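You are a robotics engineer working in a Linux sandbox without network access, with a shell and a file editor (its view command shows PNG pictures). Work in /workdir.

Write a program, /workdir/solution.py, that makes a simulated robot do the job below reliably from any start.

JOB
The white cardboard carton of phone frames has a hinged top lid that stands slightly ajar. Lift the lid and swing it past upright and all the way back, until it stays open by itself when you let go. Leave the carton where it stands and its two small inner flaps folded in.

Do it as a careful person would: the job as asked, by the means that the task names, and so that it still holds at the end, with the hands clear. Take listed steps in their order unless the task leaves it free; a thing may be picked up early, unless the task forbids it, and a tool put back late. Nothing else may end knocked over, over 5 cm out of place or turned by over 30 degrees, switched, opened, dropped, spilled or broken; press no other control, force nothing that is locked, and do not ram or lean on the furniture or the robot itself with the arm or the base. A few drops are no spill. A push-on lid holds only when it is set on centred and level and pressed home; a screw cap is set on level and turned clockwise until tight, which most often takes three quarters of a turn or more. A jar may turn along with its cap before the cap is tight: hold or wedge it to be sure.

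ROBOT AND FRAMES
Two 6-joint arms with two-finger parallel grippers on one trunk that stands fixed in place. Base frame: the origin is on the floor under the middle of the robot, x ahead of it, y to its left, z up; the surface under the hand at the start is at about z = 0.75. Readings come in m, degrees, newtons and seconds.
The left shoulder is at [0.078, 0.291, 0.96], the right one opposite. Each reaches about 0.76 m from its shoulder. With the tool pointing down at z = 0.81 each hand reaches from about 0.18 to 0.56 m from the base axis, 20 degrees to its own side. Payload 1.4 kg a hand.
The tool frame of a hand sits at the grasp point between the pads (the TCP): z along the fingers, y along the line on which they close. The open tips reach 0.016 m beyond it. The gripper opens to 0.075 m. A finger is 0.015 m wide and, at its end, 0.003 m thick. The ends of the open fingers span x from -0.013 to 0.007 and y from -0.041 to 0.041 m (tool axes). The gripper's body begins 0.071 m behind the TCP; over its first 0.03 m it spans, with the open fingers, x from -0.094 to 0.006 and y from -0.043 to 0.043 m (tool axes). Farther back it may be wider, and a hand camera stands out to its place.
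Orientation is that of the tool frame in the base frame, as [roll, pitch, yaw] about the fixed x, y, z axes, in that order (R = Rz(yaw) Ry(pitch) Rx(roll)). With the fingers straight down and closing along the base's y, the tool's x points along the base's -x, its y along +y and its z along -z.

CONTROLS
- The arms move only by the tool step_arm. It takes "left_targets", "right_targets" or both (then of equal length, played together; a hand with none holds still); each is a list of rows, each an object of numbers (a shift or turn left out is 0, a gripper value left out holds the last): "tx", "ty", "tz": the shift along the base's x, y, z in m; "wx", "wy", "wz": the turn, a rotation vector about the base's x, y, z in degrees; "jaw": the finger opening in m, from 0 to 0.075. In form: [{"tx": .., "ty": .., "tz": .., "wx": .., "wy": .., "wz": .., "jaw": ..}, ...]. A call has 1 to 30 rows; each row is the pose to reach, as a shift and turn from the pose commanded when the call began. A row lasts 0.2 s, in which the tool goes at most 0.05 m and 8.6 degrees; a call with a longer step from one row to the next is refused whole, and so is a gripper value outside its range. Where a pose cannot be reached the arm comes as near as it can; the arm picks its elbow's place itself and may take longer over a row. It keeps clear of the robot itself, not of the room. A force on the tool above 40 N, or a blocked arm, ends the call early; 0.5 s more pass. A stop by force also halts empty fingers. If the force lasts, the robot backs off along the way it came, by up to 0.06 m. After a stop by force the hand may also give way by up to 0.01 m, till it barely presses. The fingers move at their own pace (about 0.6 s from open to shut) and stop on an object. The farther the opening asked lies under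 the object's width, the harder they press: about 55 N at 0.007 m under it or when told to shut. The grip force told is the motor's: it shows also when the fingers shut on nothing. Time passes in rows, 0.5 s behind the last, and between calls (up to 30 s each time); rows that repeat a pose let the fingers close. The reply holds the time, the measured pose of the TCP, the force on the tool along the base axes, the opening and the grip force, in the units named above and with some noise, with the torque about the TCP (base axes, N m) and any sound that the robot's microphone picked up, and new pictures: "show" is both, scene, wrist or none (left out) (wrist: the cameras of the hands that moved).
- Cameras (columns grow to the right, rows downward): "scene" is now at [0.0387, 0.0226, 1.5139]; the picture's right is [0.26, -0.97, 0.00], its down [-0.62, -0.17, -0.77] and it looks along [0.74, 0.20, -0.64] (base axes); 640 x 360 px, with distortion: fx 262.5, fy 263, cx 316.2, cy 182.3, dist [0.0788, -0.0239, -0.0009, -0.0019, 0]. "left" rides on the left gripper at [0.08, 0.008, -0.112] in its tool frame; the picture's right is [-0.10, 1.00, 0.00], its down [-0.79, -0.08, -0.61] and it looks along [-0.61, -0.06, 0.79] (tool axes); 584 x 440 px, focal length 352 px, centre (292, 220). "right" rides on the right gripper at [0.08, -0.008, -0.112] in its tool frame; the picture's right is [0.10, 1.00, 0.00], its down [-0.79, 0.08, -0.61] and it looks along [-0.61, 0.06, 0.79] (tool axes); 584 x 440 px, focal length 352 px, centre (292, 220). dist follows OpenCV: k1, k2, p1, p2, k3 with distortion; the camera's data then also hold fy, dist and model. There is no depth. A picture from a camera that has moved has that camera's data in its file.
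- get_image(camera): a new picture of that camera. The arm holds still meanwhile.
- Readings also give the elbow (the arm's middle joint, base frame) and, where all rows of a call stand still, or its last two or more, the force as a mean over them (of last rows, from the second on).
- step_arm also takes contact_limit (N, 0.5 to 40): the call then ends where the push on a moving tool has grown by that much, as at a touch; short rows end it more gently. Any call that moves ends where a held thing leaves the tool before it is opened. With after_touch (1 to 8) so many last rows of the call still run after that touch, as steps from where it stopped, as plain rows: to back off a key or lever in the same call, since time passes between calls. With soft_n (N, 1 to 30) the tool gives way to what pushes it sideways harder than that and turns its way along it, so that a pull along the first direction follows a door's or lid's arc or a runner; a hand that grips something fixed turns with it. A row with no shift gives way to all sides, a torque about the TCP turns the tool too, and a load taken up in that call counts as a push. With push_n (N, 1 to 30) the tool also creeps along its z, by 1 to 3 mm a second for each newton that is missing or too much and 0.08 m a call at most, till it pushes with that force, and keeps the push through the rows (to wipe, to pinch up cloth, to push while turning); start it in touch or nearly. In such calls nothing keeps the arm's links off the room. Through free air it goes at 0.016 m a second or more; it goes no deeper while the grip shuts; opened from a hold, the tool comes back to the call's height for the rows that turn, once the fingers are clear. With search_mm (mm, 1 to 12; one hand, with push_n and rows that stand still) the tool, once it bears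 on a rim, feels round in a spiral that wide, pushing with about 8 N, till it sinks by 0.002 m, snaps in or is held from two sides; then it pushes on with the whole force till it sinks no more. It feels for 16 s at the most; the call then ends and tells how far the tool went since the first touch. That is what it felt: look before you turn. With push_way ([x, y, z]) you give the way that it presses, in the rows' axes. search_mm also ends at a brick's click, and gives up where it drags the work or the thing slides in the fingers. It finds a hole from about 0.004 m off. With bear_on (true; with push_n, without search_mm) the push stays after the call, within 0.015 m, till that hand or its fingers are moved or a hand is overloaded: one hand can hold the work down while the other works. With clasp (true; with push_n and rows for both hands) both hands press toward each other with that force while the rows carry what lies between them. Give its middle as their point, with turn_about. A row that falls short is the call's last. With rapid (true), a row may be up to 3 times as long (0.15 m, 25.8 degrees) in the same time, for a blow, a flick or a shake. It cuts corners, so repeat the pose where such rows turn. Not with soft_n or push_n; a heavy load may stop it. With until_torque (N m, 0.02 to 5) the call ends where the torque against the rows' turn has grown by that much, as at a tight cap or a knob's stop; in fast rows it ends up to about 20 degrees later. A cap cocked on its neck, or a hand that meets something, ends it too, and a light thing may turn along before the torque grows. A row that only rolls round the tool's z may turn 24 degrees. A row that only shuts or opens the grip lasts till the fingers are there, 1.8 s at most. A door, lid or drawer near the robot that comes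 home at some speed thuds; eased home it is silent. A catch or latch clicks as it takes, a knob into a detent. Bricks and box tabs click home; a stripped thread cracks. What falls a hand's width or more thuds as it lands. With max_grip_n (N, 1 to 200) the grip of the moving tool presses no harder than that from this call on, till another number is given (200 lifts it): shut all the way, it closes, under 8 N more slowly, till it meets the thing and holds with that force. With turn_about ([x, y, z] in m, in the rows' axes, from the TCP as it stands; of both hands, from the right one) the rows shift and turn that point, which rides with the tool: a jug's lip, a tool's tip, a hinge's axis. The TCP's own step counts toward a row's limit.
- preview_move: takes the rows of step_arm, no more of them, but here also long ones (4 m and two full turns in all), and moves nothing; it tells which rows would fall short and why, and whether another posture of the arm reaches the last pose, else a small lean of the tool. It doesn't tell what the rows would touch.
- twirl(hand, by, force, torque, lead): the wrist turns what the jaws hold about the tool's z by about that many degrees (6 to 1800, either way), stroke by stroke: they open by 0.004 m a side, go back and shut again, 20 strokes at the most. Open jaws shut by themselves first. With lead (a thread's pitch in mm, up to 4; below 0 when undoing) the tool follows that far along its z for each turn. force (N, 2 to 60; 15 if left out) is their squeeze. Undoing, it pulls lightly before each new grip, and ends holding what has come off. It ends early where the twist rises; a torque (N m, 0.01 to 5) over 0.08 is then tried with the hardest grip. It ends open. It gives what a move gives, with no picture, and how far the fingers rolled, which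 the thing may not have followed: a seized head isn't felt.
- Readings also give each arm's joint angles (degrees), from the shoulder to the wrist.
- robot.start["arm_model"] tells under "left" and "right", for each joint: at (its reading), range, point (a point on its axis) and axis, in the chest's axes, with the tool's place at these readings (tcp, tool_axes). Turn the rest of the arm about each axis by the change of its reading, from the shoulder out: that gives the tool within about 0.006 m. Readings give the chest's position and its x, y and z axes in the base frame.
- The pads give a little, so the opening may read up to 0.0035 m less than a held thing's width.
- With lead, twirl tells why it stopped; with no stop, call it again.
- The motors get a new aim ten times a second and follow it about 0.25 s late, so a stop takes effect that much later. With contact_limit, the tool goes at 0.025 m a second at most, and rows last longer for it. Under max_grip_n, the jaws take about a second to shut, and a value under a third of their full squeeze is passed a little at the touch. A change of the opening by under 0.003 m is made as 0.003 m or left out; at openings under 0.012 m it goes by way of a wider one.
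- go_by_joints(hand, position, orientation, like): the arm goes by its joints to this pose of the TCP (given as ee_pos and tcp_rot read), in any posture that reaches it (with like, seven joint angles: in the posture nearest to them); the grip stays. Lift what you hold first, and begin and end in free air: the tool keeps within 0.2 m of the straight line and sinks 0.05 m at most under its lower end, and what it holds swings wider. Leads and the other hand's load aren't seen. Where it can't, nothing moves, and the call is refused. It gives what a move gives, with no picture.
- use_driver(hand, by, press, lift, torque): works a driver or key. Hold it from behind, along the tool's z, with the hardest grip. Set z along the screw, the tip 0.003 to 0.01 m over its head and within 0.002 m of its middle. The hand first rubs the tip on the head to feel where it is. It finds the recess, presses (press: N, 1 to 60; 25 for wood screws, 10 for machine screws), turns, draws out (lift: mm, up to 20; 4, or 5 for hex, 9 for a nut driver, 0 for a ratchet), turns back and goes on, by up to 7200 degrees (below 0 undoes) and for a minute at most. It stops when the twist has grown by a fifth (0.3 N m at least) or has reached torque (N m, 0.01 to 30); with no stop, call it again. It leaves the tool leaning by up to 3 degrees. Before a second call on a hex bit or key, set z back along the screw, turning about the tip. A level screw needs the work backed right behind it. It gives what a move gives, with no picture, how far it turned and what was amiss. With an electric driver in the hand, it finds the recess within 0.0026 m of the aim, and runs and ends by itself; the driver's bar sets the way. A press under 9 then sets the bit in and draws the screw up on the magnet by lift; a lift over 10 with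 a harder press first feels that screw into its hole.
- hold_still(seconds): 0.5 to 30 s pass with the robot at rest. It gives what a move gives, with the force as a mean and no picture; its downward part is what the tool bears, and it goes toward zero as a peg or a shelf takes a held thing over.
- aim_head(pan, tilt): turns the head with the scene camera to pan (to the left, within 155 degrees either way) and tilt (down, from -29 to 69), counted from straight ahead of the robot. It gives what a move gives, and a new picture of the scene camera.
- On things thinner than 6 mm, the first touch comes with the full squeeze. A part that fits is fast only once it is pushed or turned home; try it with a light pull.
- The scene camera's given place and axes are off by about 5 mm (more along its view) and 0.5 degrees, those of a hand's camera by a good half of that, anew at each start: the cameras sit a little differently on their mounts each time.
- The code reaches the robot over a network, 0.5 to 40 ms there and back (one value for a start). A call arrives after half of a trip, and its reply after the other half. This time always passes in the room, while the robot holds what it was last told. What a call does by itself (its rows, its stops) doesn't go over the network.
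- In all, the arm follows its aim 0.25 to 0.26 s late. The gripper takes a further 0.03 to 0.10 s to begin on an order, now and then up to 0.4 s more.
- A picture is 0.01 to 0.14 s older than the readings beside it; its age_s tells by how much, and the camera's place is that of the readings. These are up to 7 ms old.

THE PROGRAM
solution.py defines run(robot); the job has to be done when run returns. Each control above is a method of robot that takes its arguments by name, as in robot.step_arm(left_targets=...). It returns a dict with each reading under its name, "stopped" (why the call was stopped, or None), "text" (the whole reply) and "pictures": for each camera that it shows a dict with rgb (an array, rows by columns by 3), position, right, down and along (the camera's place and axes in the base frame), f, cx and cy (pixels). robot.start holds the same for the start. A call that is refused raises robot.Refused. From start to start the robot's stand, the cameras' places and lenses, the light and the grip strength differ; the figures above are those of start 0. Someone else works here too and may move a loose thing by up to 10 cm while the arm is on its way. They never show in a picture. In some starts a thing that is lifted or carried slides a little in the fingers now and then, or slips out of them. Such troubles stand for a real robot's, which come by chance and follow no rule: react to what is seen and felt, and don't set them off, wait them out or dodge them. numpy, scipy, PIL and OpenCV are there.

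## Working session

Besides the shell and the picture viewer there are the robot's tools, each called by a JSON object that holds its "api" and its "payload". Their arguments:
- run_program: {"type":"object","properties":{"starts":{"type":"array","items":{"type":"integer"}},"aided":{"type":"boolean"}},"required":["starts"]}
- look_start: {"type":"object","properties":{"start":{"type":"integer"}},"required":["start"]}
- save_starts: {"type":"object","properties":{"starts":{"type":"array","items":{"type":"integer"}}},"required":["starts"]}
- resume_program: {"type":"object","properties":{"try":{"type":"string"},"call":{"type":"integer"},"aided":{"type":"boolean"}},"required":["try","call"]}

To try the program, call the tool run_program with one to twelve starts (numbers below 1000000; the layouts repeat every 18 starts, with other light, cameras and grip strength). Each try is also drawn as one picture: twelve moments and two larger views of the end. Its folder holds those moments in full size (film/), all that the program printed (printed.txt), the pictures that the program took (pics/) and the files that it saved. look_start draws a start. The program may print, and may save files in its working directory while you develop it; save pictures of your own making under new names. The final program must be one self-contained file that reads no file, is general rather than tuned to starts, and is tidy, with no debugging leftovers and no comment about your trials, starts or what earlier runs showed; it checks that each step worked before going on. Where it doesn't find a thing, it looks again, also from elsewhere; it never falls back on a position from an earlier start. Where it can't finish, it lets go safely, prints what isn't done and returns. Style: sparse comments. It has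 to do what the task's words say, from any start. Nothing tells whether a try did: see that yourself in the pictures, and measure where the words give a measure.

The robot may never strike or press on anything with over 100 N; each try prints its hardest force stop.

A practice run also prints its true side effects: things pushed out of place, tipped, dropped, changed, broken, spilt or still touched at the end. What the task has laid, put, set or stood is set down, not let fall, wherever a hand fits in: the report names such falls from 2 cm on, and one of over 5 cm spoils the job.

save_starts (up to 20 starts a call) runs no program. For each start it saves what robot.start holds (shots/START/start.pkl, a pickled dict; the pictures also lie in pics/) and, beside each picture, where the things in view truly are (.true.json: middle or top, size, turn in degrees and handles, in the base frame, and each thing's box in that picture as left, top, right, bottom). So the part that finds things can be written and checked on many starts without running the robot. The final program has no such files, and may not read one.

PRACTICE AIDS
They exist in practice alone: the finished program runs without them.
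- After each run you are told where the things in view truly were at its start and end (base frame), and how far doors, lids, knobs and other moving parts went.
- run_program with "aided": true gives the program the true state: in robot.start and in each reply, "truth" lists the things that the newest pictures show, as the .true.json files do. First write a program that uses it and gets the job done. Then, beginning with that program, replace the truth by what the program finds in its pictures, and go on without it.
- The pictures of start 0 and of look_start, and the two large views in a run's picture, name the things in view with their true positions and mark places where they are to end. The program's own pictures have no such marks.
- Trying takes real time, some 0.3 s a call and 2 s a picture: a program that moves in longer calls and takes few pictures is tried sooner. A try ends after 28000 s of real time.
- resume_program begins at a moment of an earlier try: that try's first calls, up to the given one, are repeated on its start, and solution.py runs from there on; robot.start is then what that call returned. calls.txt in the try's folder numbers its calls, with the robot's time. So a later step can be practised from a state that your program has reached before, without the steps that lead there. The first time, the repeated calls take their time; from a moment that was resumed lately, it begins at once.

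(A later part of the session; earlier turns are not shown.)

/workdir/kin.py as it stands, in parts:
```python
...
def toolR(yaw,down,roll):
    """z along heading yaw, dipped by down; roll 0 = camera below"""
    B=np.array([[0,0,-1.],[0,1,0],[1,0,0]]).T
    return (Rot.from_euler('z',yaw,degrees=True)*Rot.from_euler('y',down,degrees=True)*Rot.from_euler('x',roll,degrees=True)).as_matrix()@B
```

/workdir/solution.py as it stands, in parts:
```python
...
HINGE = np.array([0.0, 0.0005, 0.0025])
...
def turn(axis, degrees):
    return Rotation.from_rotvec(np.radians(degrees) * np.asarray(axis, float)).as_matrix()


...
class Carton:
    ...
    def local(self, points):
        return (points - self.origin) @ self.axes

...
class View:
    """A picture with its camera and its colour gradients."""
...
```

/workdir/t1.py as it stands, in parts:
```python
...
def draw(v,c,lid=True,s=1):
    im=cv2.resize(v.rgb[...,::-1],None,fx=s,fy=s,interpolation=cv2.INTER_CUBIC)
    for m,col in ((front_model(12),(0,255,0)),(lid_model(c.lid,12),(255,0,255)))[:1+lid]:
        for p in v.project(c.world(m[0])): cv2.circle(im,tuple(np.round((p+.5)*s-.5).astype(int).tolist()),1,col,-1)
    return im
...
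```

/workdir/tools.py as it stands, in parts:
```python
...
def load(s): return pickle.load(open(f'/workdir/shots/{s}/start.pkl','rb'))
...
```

{"api": "run_program", "payload": {"starts": [0,1], "aided": true}}

```text
start 0: the program ran to its end; ended at 44 s after 30 calls; force stops 0; side effects: none; picture: runs/007_start0/film.png
truly, at the start (base frame, m): carton lid middle [0.621, 0.095, 0.852], turned to 18.0 degrees (shut 0.0, open 200.0); side key middle [0.571, -0.335, 0.753], turned -77.0 degrees; charging board middle [0.564, -0.216, 0.755], turned -90.0 degrees; SIM tray middle [0.587, -0.32, 0.755], turned -20.0 degrees; charging board middle [0.578, -0.23, 0.751], turned 174.0 degrees; charging board middle [0.588, -0.251, 0.752], turned -74.0 degrees; charging board middle [0.562, -0.195, 0.751], turned 110.0 degrees; charging board middle [0.592, -0.242, 0.757], turned -1.0 degrees; charging board middle [0.579, -0.216, 0.753], turned -125.0 degrees; SIM tray middle [0.599, -0.317, 0.755], turned -20.0 degrees; torn flex connector middle [0.597, -0.245, 0.759], turned 27.0 degrees; charging board middle [0.593, -0.237, 0.756], turned 149.0 degrees; SIM tray middle [0.6, -0.332, 0.753], turned -18.0 degrees; charging board middle [0.575, -0.18, 0.757], turned 137.0 degrees; charging board middle [0.564, -0.164, 0.753], turned -57.0 degrees; SIM tray middle [0.594, -0.205, 0.757], turned -109.0 degrees
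truly, at the end (base frame, m): carton lid middle [0.62, 0.0, 0.826], turned to 192.5 degrees (shut 0.0, open 200.0); front carton flap middle [0.566, 0.093, 0.836], turned to -0.0 degrees (shut 0.0, open 190.0); sleeved phone frame middle [0.62, 0.081, 0.794], turned -91.0 degrees; sleeved phone frame middle [0.621, 0.062, 0.791], turned -91.0 degrees; sleeved phone frame middle [0.621, 0.055, 0.791], turned -91.0 degrees; sleeved phone frame middle [0.623, 0.068, 0.793], turned -91.0 degrees; sleeved phone frame middle [0.621, 0.074, 0.791], turned -91.0 degrees; sleeved phone frame middle [0.621, 0.093, 0.794], turned -91.0 degrees; sleeved phone frame middle [0.622, 0.087, 0.791], turned -91.0 degrees; sleeved phone frame middle [0.621, 0.099, 0.791], turned -91.0 degrees; sleeved phone frame middle [0.623, 0.106, 0.794], turned -91.0 degrees; sleeved phone frame middle [0.623, 0.112, 0.792], turned -91.0 degrees; sleeved phone frame middle [0.623, 0.118, 0.792], turned -91.0 degrees; white carton middle [0.622, 0.093, 0.792], turned -91.0 degrees; sleeved phone frame middle [0.622, 0.125, 0.792], turned -91.0 degrees; sleeved phone frame middle [0.622, 0.131, 0.792], turned -91.0 degrees
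truly, parts that move: carton lid turns from 0 (shut) to 200 (open) degrees: 18 at the start, 18 to 192.5 on the way, 192.5 at the end; front carton flap turns from 0 (shut) to 190 (open) degrees: -0 at the start, -0 to -0 on the way, -0 at the end; turning tool caddy turns from 0 (shut) to 360 (open) degrees: 0 at the start, 0 to 0 on the way, 0 at the end; tweezer leg turns from 0 (shut) to 3 (open) degrees: -0 at the start, -0 to -0 on the way, -0 at the end; pliers handle turns from 0 (shut) to 25 (open) degrees: 0 at the start, 0 to 0 on the way, 0 at the end; back carton flap turns from 0 (shut) to 190 (open) degrees: -0 at the start, -0 to -0 on the way, -0 at the end

start 1: the program ran to its end; ended at 45 s after 31 calls; force stops 0; side effects: none; picture: runs/007_start1/film.png
truly, at the start (base frame, m): carton lid middle [0.671, 0.095, 0.852], turned to 18.0 degrees (shut 0.0, open 200.0); front carton flap middle [0.615, 0.093, 0.836], turned to -0.0 degrees (shut 0.0, open 190.0); SIM tray middle [0.593, -0.086, 0.751], turned -30.0 degrees; sleeved phone frame middle [0.671, 0.131, 0.792], turned -91.0 degrees; SIM tray middle [0.605, -0.117, 0.755], turned -20.0 degrees; charging board middle [0.605, -0.129, 0.754], turned -70.0 degrees; shield can middle [0.608, -0.146, 0.757], turned -140.0 degrees; clear bracket dish middle [0.66, 0.192, 0.763], turned -90.0 degrees; white carton middle [0.671, 0.093, 0.792], turned -91.0 degrees
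truly, at the end (base frame, m): carton lid middle [0.67, 0.0, 0.825], turned to 193.5 degrees (shut 0.0, open 200.0); front carton flap middle [0.615, 0.093, 0.836], turned to -0.0 degrees (shut 0.0, open 190.0); sleeved phone frame middle [0.67, 0.062, 0.791], turned -91.0 degrees; sleeved phone frame middle [0.671, 0.055, 0.791], turned -91.0 degrees; sleeved phone frame middle [0.67, 0.081, 0.794], turned -91.0 degrees; sleeved phone frame middle [0.672, 0.068, 0.793], turned -91.0 degrees; sleeved phone frame middle [0.67, 0.074, 0.791], turned -91.0 degrees; sleeved phone frame middle [0.67, 0.093, 0.794], turned -91.0 degrees; sleeved phone frame middle [0.671, 0.087, 0.791], turned -91.0 degrees; sleeved phone frame middle [0.67, 0.1, 0.791], turned -91.0 degrees; sleeved phone frame middle [0.672, 0.106, 0.794], turned -91.0 degrees; sleeved phone frame middle [0.672, 0.112, 0.792], turned -91.0 degrees; white carton middle [0.671, 0.093, 0.792], turned -91.0 degrees; sleeved phone frame middle [0.672, 0.118, 0.792], turned -91.0 degrees; sleeved phone frame middle [0.671, 0.125, 0.792], turned -91.0 degrees; sleeved phone frame middle [0.671, 0.131, 0.792], turned -91.0 degrees
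truly, parts that move: carton lid turns from 0 (shut) to 200 (open) degrees: 18 at the start, 18 to 193.5 on the way, 193.5 at the end; front carton flap turns from 0 (shut) to 190 (open) degrees: -0 at the start, -0 to -0 on the way, -0 at the end; tweezer leg turns from 0 (shut) to 3 (open) degrees: -0 at the start, -0 to -0 on the way, -0 at the end; tweezer leg turns from 0 (shut) to 3 (open) degrees: -0 at the start, -0 to -0 on the way, -0 at the end; pliers handle turns from 0 (shut) to 25 (open) degrees: 0 at the start, 0 to 0 on the way, 0 at the end; tweezer leg turns from 0 (shut) to 3 (open) degrees: -0 at the start, -0 to -0 on the way, -0 at the end; turning tool caddy turns from 0 (shut) to 360 (open) degrees: 0 at the start, 0 to 0 on the way, 0 at the end; back carton flap turns from 0 (shut) to 190 (open) degrees: -0 at the start, -0 to -0 on the way, -0 at the end
```

```bash
cd /workdir; cat runs/007_start*/notes.txt; cat > mont.py <<'E'
import cv2,numpy as np,glob,sys
fs=[f for d in sys.argv[1:] for f in sorted(glob.glob(d+'/fit*.jpg'))]
ims=[cv2.resize(np.ascontiguousarray(np.rot90(cv2.imread(f)[:360],-1)),None,fx=.7,fy=.7,interpolation=cv2.INTER_AREA) for f in fs]
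n=6
while len(ims)%n: ims.append(ims[0]*0)
cv2.imwrite('pics/z.png',np.vstack([np.hstack(ims[i:i+n]) for i in range(0,len(ims),n)]))
E
python3 mont.py runs/007_start1
```

```text
survey 0.64 | true 18.0 [0.621, 0.093, 0.792]
look 0.71 [-89.7  72.7  41.8] [10.1  2.7 -2.6] 18.5 0.9 | true 18.0 [0.621, 0.093, 0.792]
look 0.71 [-47.8  74.8  12.7] [-0.4  1.4 -1.1] 17.5 0.82 | true 18.0 [0.621, 0.093, 0.792]
look 0.63 [-9.2 76.  15.2] [-6.  -0.7 -2.6] 16.5 0.8 | true 18.0 [0.621, 0.093, 0.792]
mouth [-6.7 76.3 11.4] | true 18.0 [0.621, 0.093, 0.792]
look 0.64 [11.4 75.9 12. ] [-0.8 -0.   0.7] 17.0 0.79 | true 18.9 [0.622, 0.093, 0.792]
look 0.64 [22.6 58.2 36.2] [ 4.1 -0.9 -1.5] 42.0 0.91 | true 41.9 [0.622, 0.093, 0.792]
look 0.4 [ 29.6 -21.8  69.8] [ 0.7  1.7 -0.6] 114.0 0.95 | true 111.7 [0.622, 0.093, 0.792]
look 0.52 [ 24.9 -62.5  22.3] [4.6 3.9 0.6] 169.0 0.7 | true 165.9 [0.622, 0.093, 0.792]
look 0.72 [-39.4 -50.4  10.5] [-11.4  -4.2   5.6] 179.5 0.79 | true 177.4 [0.622, 0.093, 0.792]
look 0.65 [ 28.3 -56.6  -9.9] [-1.2 -1.5 -1.5] 194.5 0.74 | true 192.5 [0.622, 0.093, 0.792]
look 0.73 [-47.3 -53.8  16.8] [0.3 1.9 2.3] 194.5 0.98 | true 192.5 [0.622, 0.093, 0.792]
look 0.77 [-88.8  -6.5  85.5] [ 9.3  3.3 -1.4] 195.5 1.04 | true 192.5 [0.622, 0.093, 0.792]
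survey 0.62 | true 18.0 [0.671, 0.093, 0.792]
look 0.66 [-60.6  88.3  12.9] [-20.7  -8.3  28. ] 18.5 1.07 | true 18.0 [0.671, 0.093, 0.792]
look 0.66 [-38.8  78.6  16.6] [-6.6 -2.1 -1.8] 19.0 0.82 | true 18.0 [0.671, 0.093, 0.792]
look 0.65 [-16.4  72.8  11.7] [ 0.6  2.  -0.5] 20.0 0.79 | true 18.0 [0.671, 0.093, 0.792]
mouth [-5.3 74.5 11.8] | true 18.0 [0.671, 0.093, 0.792]
look 0.68 [10.5 74.1 14.5] [ 1.9  2.  -0.8] 25.0 0.88 | true 22.6 [0.671, 0.093, 0.792]
look 0.65 [25.2 59.8 29. ] [ 1.  -3.1  0.8] 43.0 0.9 | true 40.4 [0.671, 0.093, 0.792]
look 0.32 [ 13.4 -20.4  54.3] [16.2  0.3 23.8] 132.0 0.4 | true 111.7 [0.671, 0.093, 0.792]
look 0.24 [ 35.9 -54.5  22.8] [-6.1 -3.4 -3.6] 151.0 0.52 | true 143.6 [0.671, 0.093, 0.792]
look 0.74 [-40.7 -48.9  31.1] [-10.4  -5.3 -19.7] 165.5 0.88 | true 159.9 [0.671, 0.093, 0.792]
look 0.65 [ 26.8 -58.   -9.1] [ 1.1  0.5 -2.4] 196.0 0.78 | true 193.5 [0.671, 0.093, 0.792]
look 0.74 [-47.5 -51.1  14. ] [-2.2 -1.1  2.9] 196.0 0.98 | true 193.5 [0.671, 0.093, 0.792]
look 0.74 [-82.1  -9.8  78.3] [3.  6.6 3.5] 196.5 1.0 | true 193.5 [0.671, 0.093, 0.792]
```

View /workdir/pics/z.png

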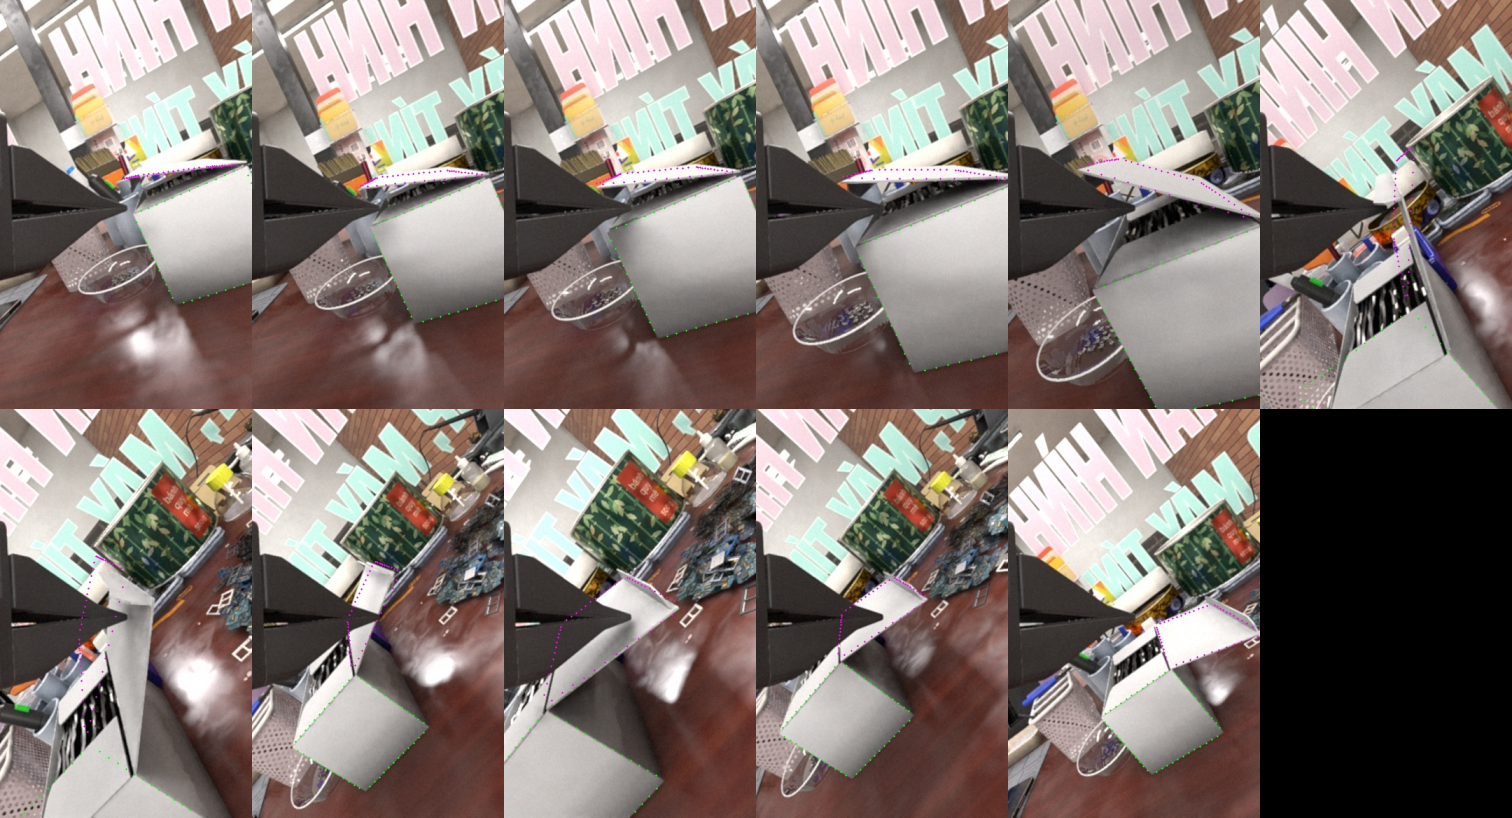

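```bash
cd /workdir; ls runs/007_start0/pics | tail -8; python3 -c "
import cv2,numpy as np,glob
fs=sorted(glob.glob('runs/007_start0/pics/*left.png'))
a=[cv2.resize(np.ascontiguousarray(np.rot90(cv2.imread(f)[0:260,200:560],-1)),None,fx=2.2,fy=2.2,interpolation=cv2.INTER_CUBIC) for f in (fs[-3],fs[-1])]
s=cv2.imread(sorted(glob.glob('runs/007_start0/pics/*scene.png'))[-1])[130:262,250:345]
a.append(cv2.resize(s,None,fx=6,fy=6,interpolation=cv2.INTER_CUBIC))
cv2.imwrite('pics/z.png',np.hstack(a))
"
```

```text
031_left.json
031_left.png
034_left.json
034_left.png
036_left.json
036_left.png
037_scene.json
037_scene.png
```

View /workdir/pics/z.png

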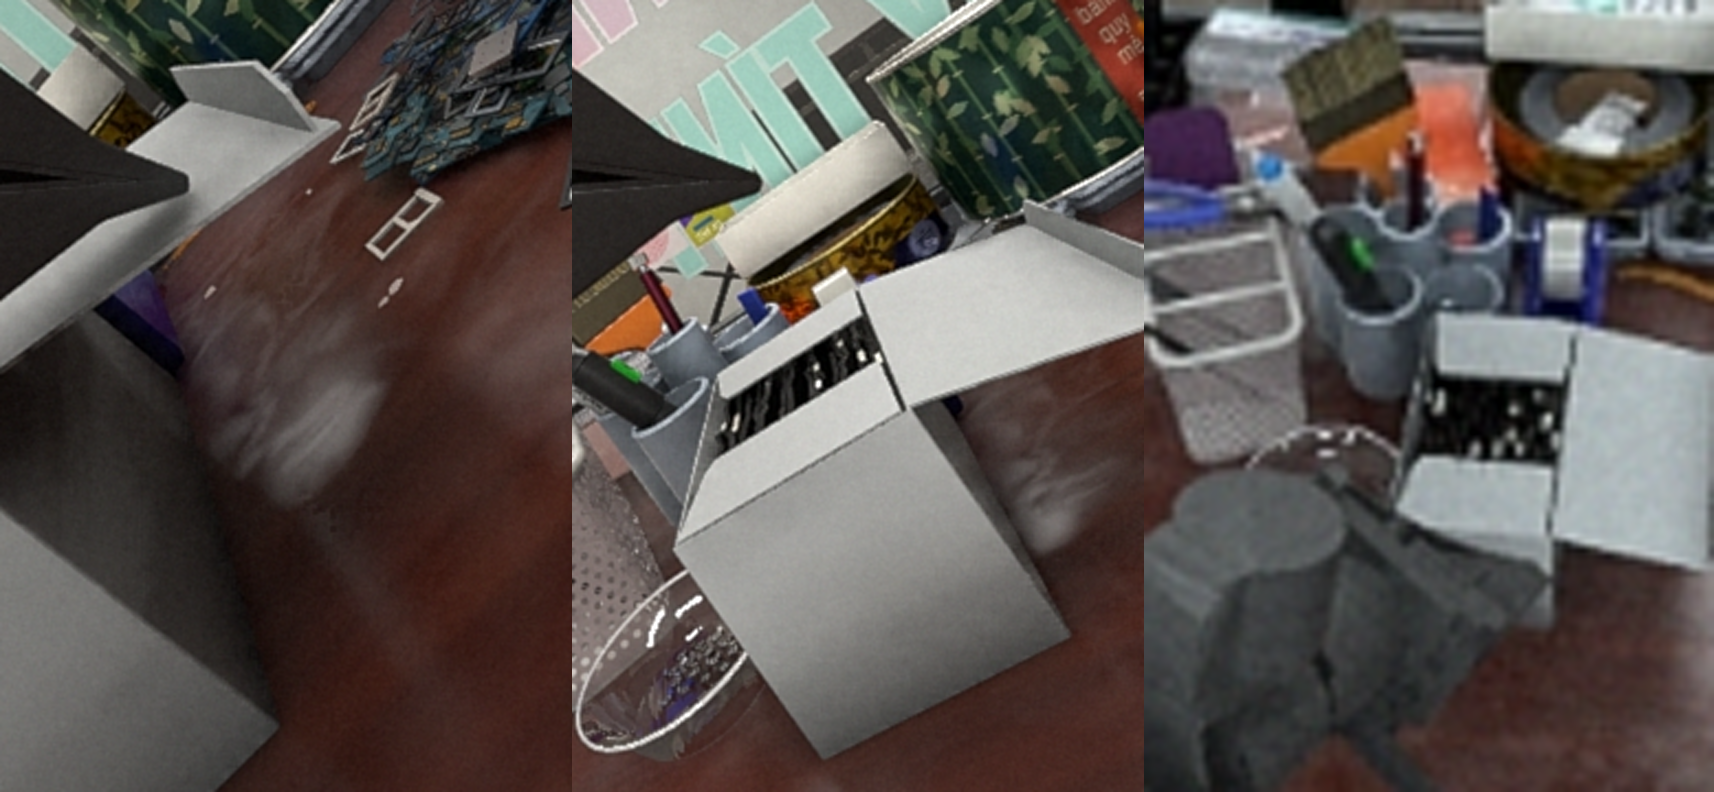

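```bash
cd /workdir; cat > t4.py <<'E'
exec(open('t1.py').read().split("if __name__")[0])
log=pickle.load(open('runs/007_start0/log.pkl','rb'))
looks=[(log[i-1][1],n) for i,(k,n) in enumerate(log) if k=='note' and n['tag']=='look']
def bp(k,pts,x0,plane):
    r,n=looks[k]; v=View(r['pictures']['left']); v.position=n['pos']; c=Carton(**n['seen'])
    for (X_,Y_) in pts:
        xr,yr=(X_-x0+.5)/2.2-.5,(Y_+.5)/2.2-.5; u,w=200+yr,259-xr
        d=v.axes.T@[(u-292)/352.1,(w-220)/352.1,1]; o=c.local(v.position); d=d@c.axes
        F=turn(X,c.lid) if plane[0]=='lid' else np.eye(3); o=(o-(HINGE if plane[0]=='lid' else 0))@F; d=d@F
        i,val=plane[1:]; print(plane,(X_,Y_),((o+d*(val-o[i])/d[i])*1000))
bp(-3,[(337,122),(312,129),(188,103)],0,('lid',2,0))
bp(-3,[(312,129),(252,62),(172,68),(188,103)],0,('lid',1,0.087))
bp(-1,[(675,547),(915,408),(1070,635),(823,759)],572,('box',0,0))
bp(-1,[(722,457),(882,362),(727,396),(861,316),(857,290),(720,372),(683,541),(903,408)],572,('box',2,0.001))
E
python3 t4.py
```

```text
('lid', 2, 0) (337, 122) [-74.   73.7   0. ]
('lid', 2, 0) (312, 129) [-71.   72.8   0. ]
('lid', 2, 0) (188, 103) [-16.9  71.    0. ]
('lid', 1, 0.087) (312, 129) [55.5 87.  34.3]
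('lid', 1, 0.087) (252, 62) [36.7 87.  11.2]
('lid', 1, 0.087) (172, 68) [236.9  87.   16.3]
('lid', 1, 0.087) (188, 103) [443.9  87.   58.5]
('box', 0, 0) (675, 547) [ 0.  89.1 -1.2]
('box', 0, 0) (915, 408) [ 0.  -1.3 -2.2]
('box', 0, 0) (1070, 635) [  0.    0.5 -84.5]
('box', 0, 0) (823, 759) [  0.   89.5 -84.9]
('box', 2, 0.001) (722, 457) [48.  74.8  1. ]
('box', 2, 0.001) (882, 362) [44.4  3.3  1. ]
('box', 2, 0.001) (727, 396) [124.9  81.9   1. ]
('box', 2, 0.001) (861, 316) [116.8   6.3   1. ]
('box', 2, 0.001) (857, 290) [166.5   4.7   1. ]
('box', 2, 0.001) (720, 372) [179.7  93.4   1. ]
('box', 2, 0.001) (683, 541) [-4.8 83.3  1. ]
('box', 2, 0.001) (903, 408) [-3.5  1.3  1. ]
```

```bash
cd /workdir; cat > t3.py <<'E'
from kin import *; from tools import *
from scipy.spatial import cKDTree
np.set_printoptions(precision=3,suppress=True,linewidth=200)
pts=[]
for z in np.linspace(0.016,-0.071,60):
    h=np.interp(-z,[-0.016,0.025,0.06,0.071],[0.003,0.011,0.026,0.028]); x0=np.interp(-z,[-0.016,0.071],[-0.008,-0.07]); x1=np.interp(-z,[-.016,.071],[0.007,0.014])
    for x in np.linspace(x0,x1,16):
        for y in (-h,0,h): pts.append((x,y,z))
pts=np.array(pts)
tuck=np.array([(u,0.088,-h) for h in np.linspace(0,0.015,16) for u in np.linspace(0.004+h*0.8,0.08,70)])
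for name,R_,D_,yaw in (('old',[0.076,0.066,0.06],[0.012,0.018,0.028],-22),('new',[0.071,0.058,0.058],[0.010,0.015,0.024],-20)):
  for th in (8,14,20,30,40,50,60,90,120,190):
    d=np.interp(th,[10,20,40],D_); r=np.interp(th,[10,45,120],R_)
    t=np.array([d,r*np.cos(np.radians(th)),0.0025+r*np.sin(np.radians(th))]);R=toolR(yaw,np.interp(th,[35,170],[14,35]),np.interp(th,[35,170],[-80,-60]))
    P=(pts-[0,0,0.015])@R.T+t
    dd=np.maximum(np.maximum([0,0,-.085]-P,P-[.16,.09,.0015]),0); clear=np.linalg.norm(dd,axis=1).min()
    m=(P[:,0]>0)&(np.hypot(P[:,1],P[:,2]-.0025)<0.09); ang=np.degrees(np.arctan2(P[m,2]-.0025,P[m,1]))%360; a=max(18,np.where(ang<300,ang,0).max())
    T=Rot.from_euler('x',a,degrees=True).apply(tuck)+[0,0,.0025]
    print(name,th,'box clear',round(clear*1000),'lid at',round(a,1),'tuck clear',round(cKDTree(P).query(T)[0].min()*1000,1))
E
python3 t3.py
```

```text
old 8 box clear 7 lid at 18 tuck clear 0.3
old 14 box clear 15 lid at 20.2 tuck clear 0.2
old 20 box clear 22 lid at 27.3 tuck clear 0.2
old 30 box clear 32 lid at 38.1 tuck clear 0.4
old 40 box clear 40 lid at 48.1 tuck clear 0.2
old 50 box clear 47 lid at 57.3 tuck clear 0.7
old 60 box clear 52 lid at 66.4 tuck clear 1.8
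old 90 box clear 59 lid at 96.8 tuck clear 11.2
old 120 box clear 57 lid at 126.3 tuck clear 16.3
old 190 box clear 24 lid at 194.4 tuck clear 21.0
new 8 box clear 7 lid at 18 tuck clear 1.8
new 14 box clear 14 lid at 20.3 tuck clear 0.8
new 20 box clear 20 lid at 27.4 tuck clear 0.5
new 30 box clear 28 lid at 38.6 tuck clear 0.6
new 40 box clear 35 lid at 49.2 tuck clear 3.1
new 50 box clear 41 lid at 58.5 tuck clear 6.3
new 60 box clear 47 lid at 67.3 tuck clear 8.2
new 90 box clear 54 lid at 97.4 tuck clear 16.6
new 120 box clear 55 lid at 126.7 tuck clear 18.9
new 190 box clear 24 lid at 194.5 tuck clear 22.9
```

```bash
cd /workdir; sed -i "s/for name,R_,D_,yaw in .*/for name,R_,D_,yaw in (('a',[0.068,0.054,0.058],[0.011,0.014,0.024],-18),):/; s/r=np.interp(th,\[10,45,120\],R_)/r=np.interp(th,[10,35,120],R_)/; s/d=np.interp(th,\[10,20,40\],D_)/d=np.interp(th,[10,25,50],D_)/" t3.py; python3 t3.py
cat > t5.py <<'E'
exec(open('t1.py').read().split("if __name__")[0])
# hand-picked corners in the last wide view, fitted with free dimensions
log=pickle.load(open('runs/007_start0/log.pkl','rb'))
looks=[(log[i-1][1],n) for i,(k,n) in enumerate(log) if k=='note' and n['tag']=='look']
r,n=looks[-1]; v=View(r['pictures']['left']); c=Carton(**n['seen'])
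im=draw(v,c,s=5)
im=np.ascontiguousarray(np.rot90(im[0:5*230,5*290:5*560],-1)); cv2.imwrite('pics/z.png',im)
E
python3 t5.py
```

```text
a 8 box clear 6 lid at 18 tuck clear 2.3
a 14 box clear 13 lid at 20.8 tuck clear 0.6
a 20 box clear 18 lid at 27.5 tuck clear 2.4
a 30 box clear 25 lid at 39.3 tuck clear 6.7
a 40 box clear 31 lid at 50.1 tuck clear 8.6
a 50 box clear 38 lid at 59.6 tuck clear 9.3
a 60 box clear 44 lid at 68.3 tuck clear 11.1
a 90 box clear 53 lid at 97.6 tuck clear 17.8
a 120 box clear 55 lid at 126.8 tuck clear 18.3
a 190 box clear 25 lid at 194.5 tuck clear 22.8
```

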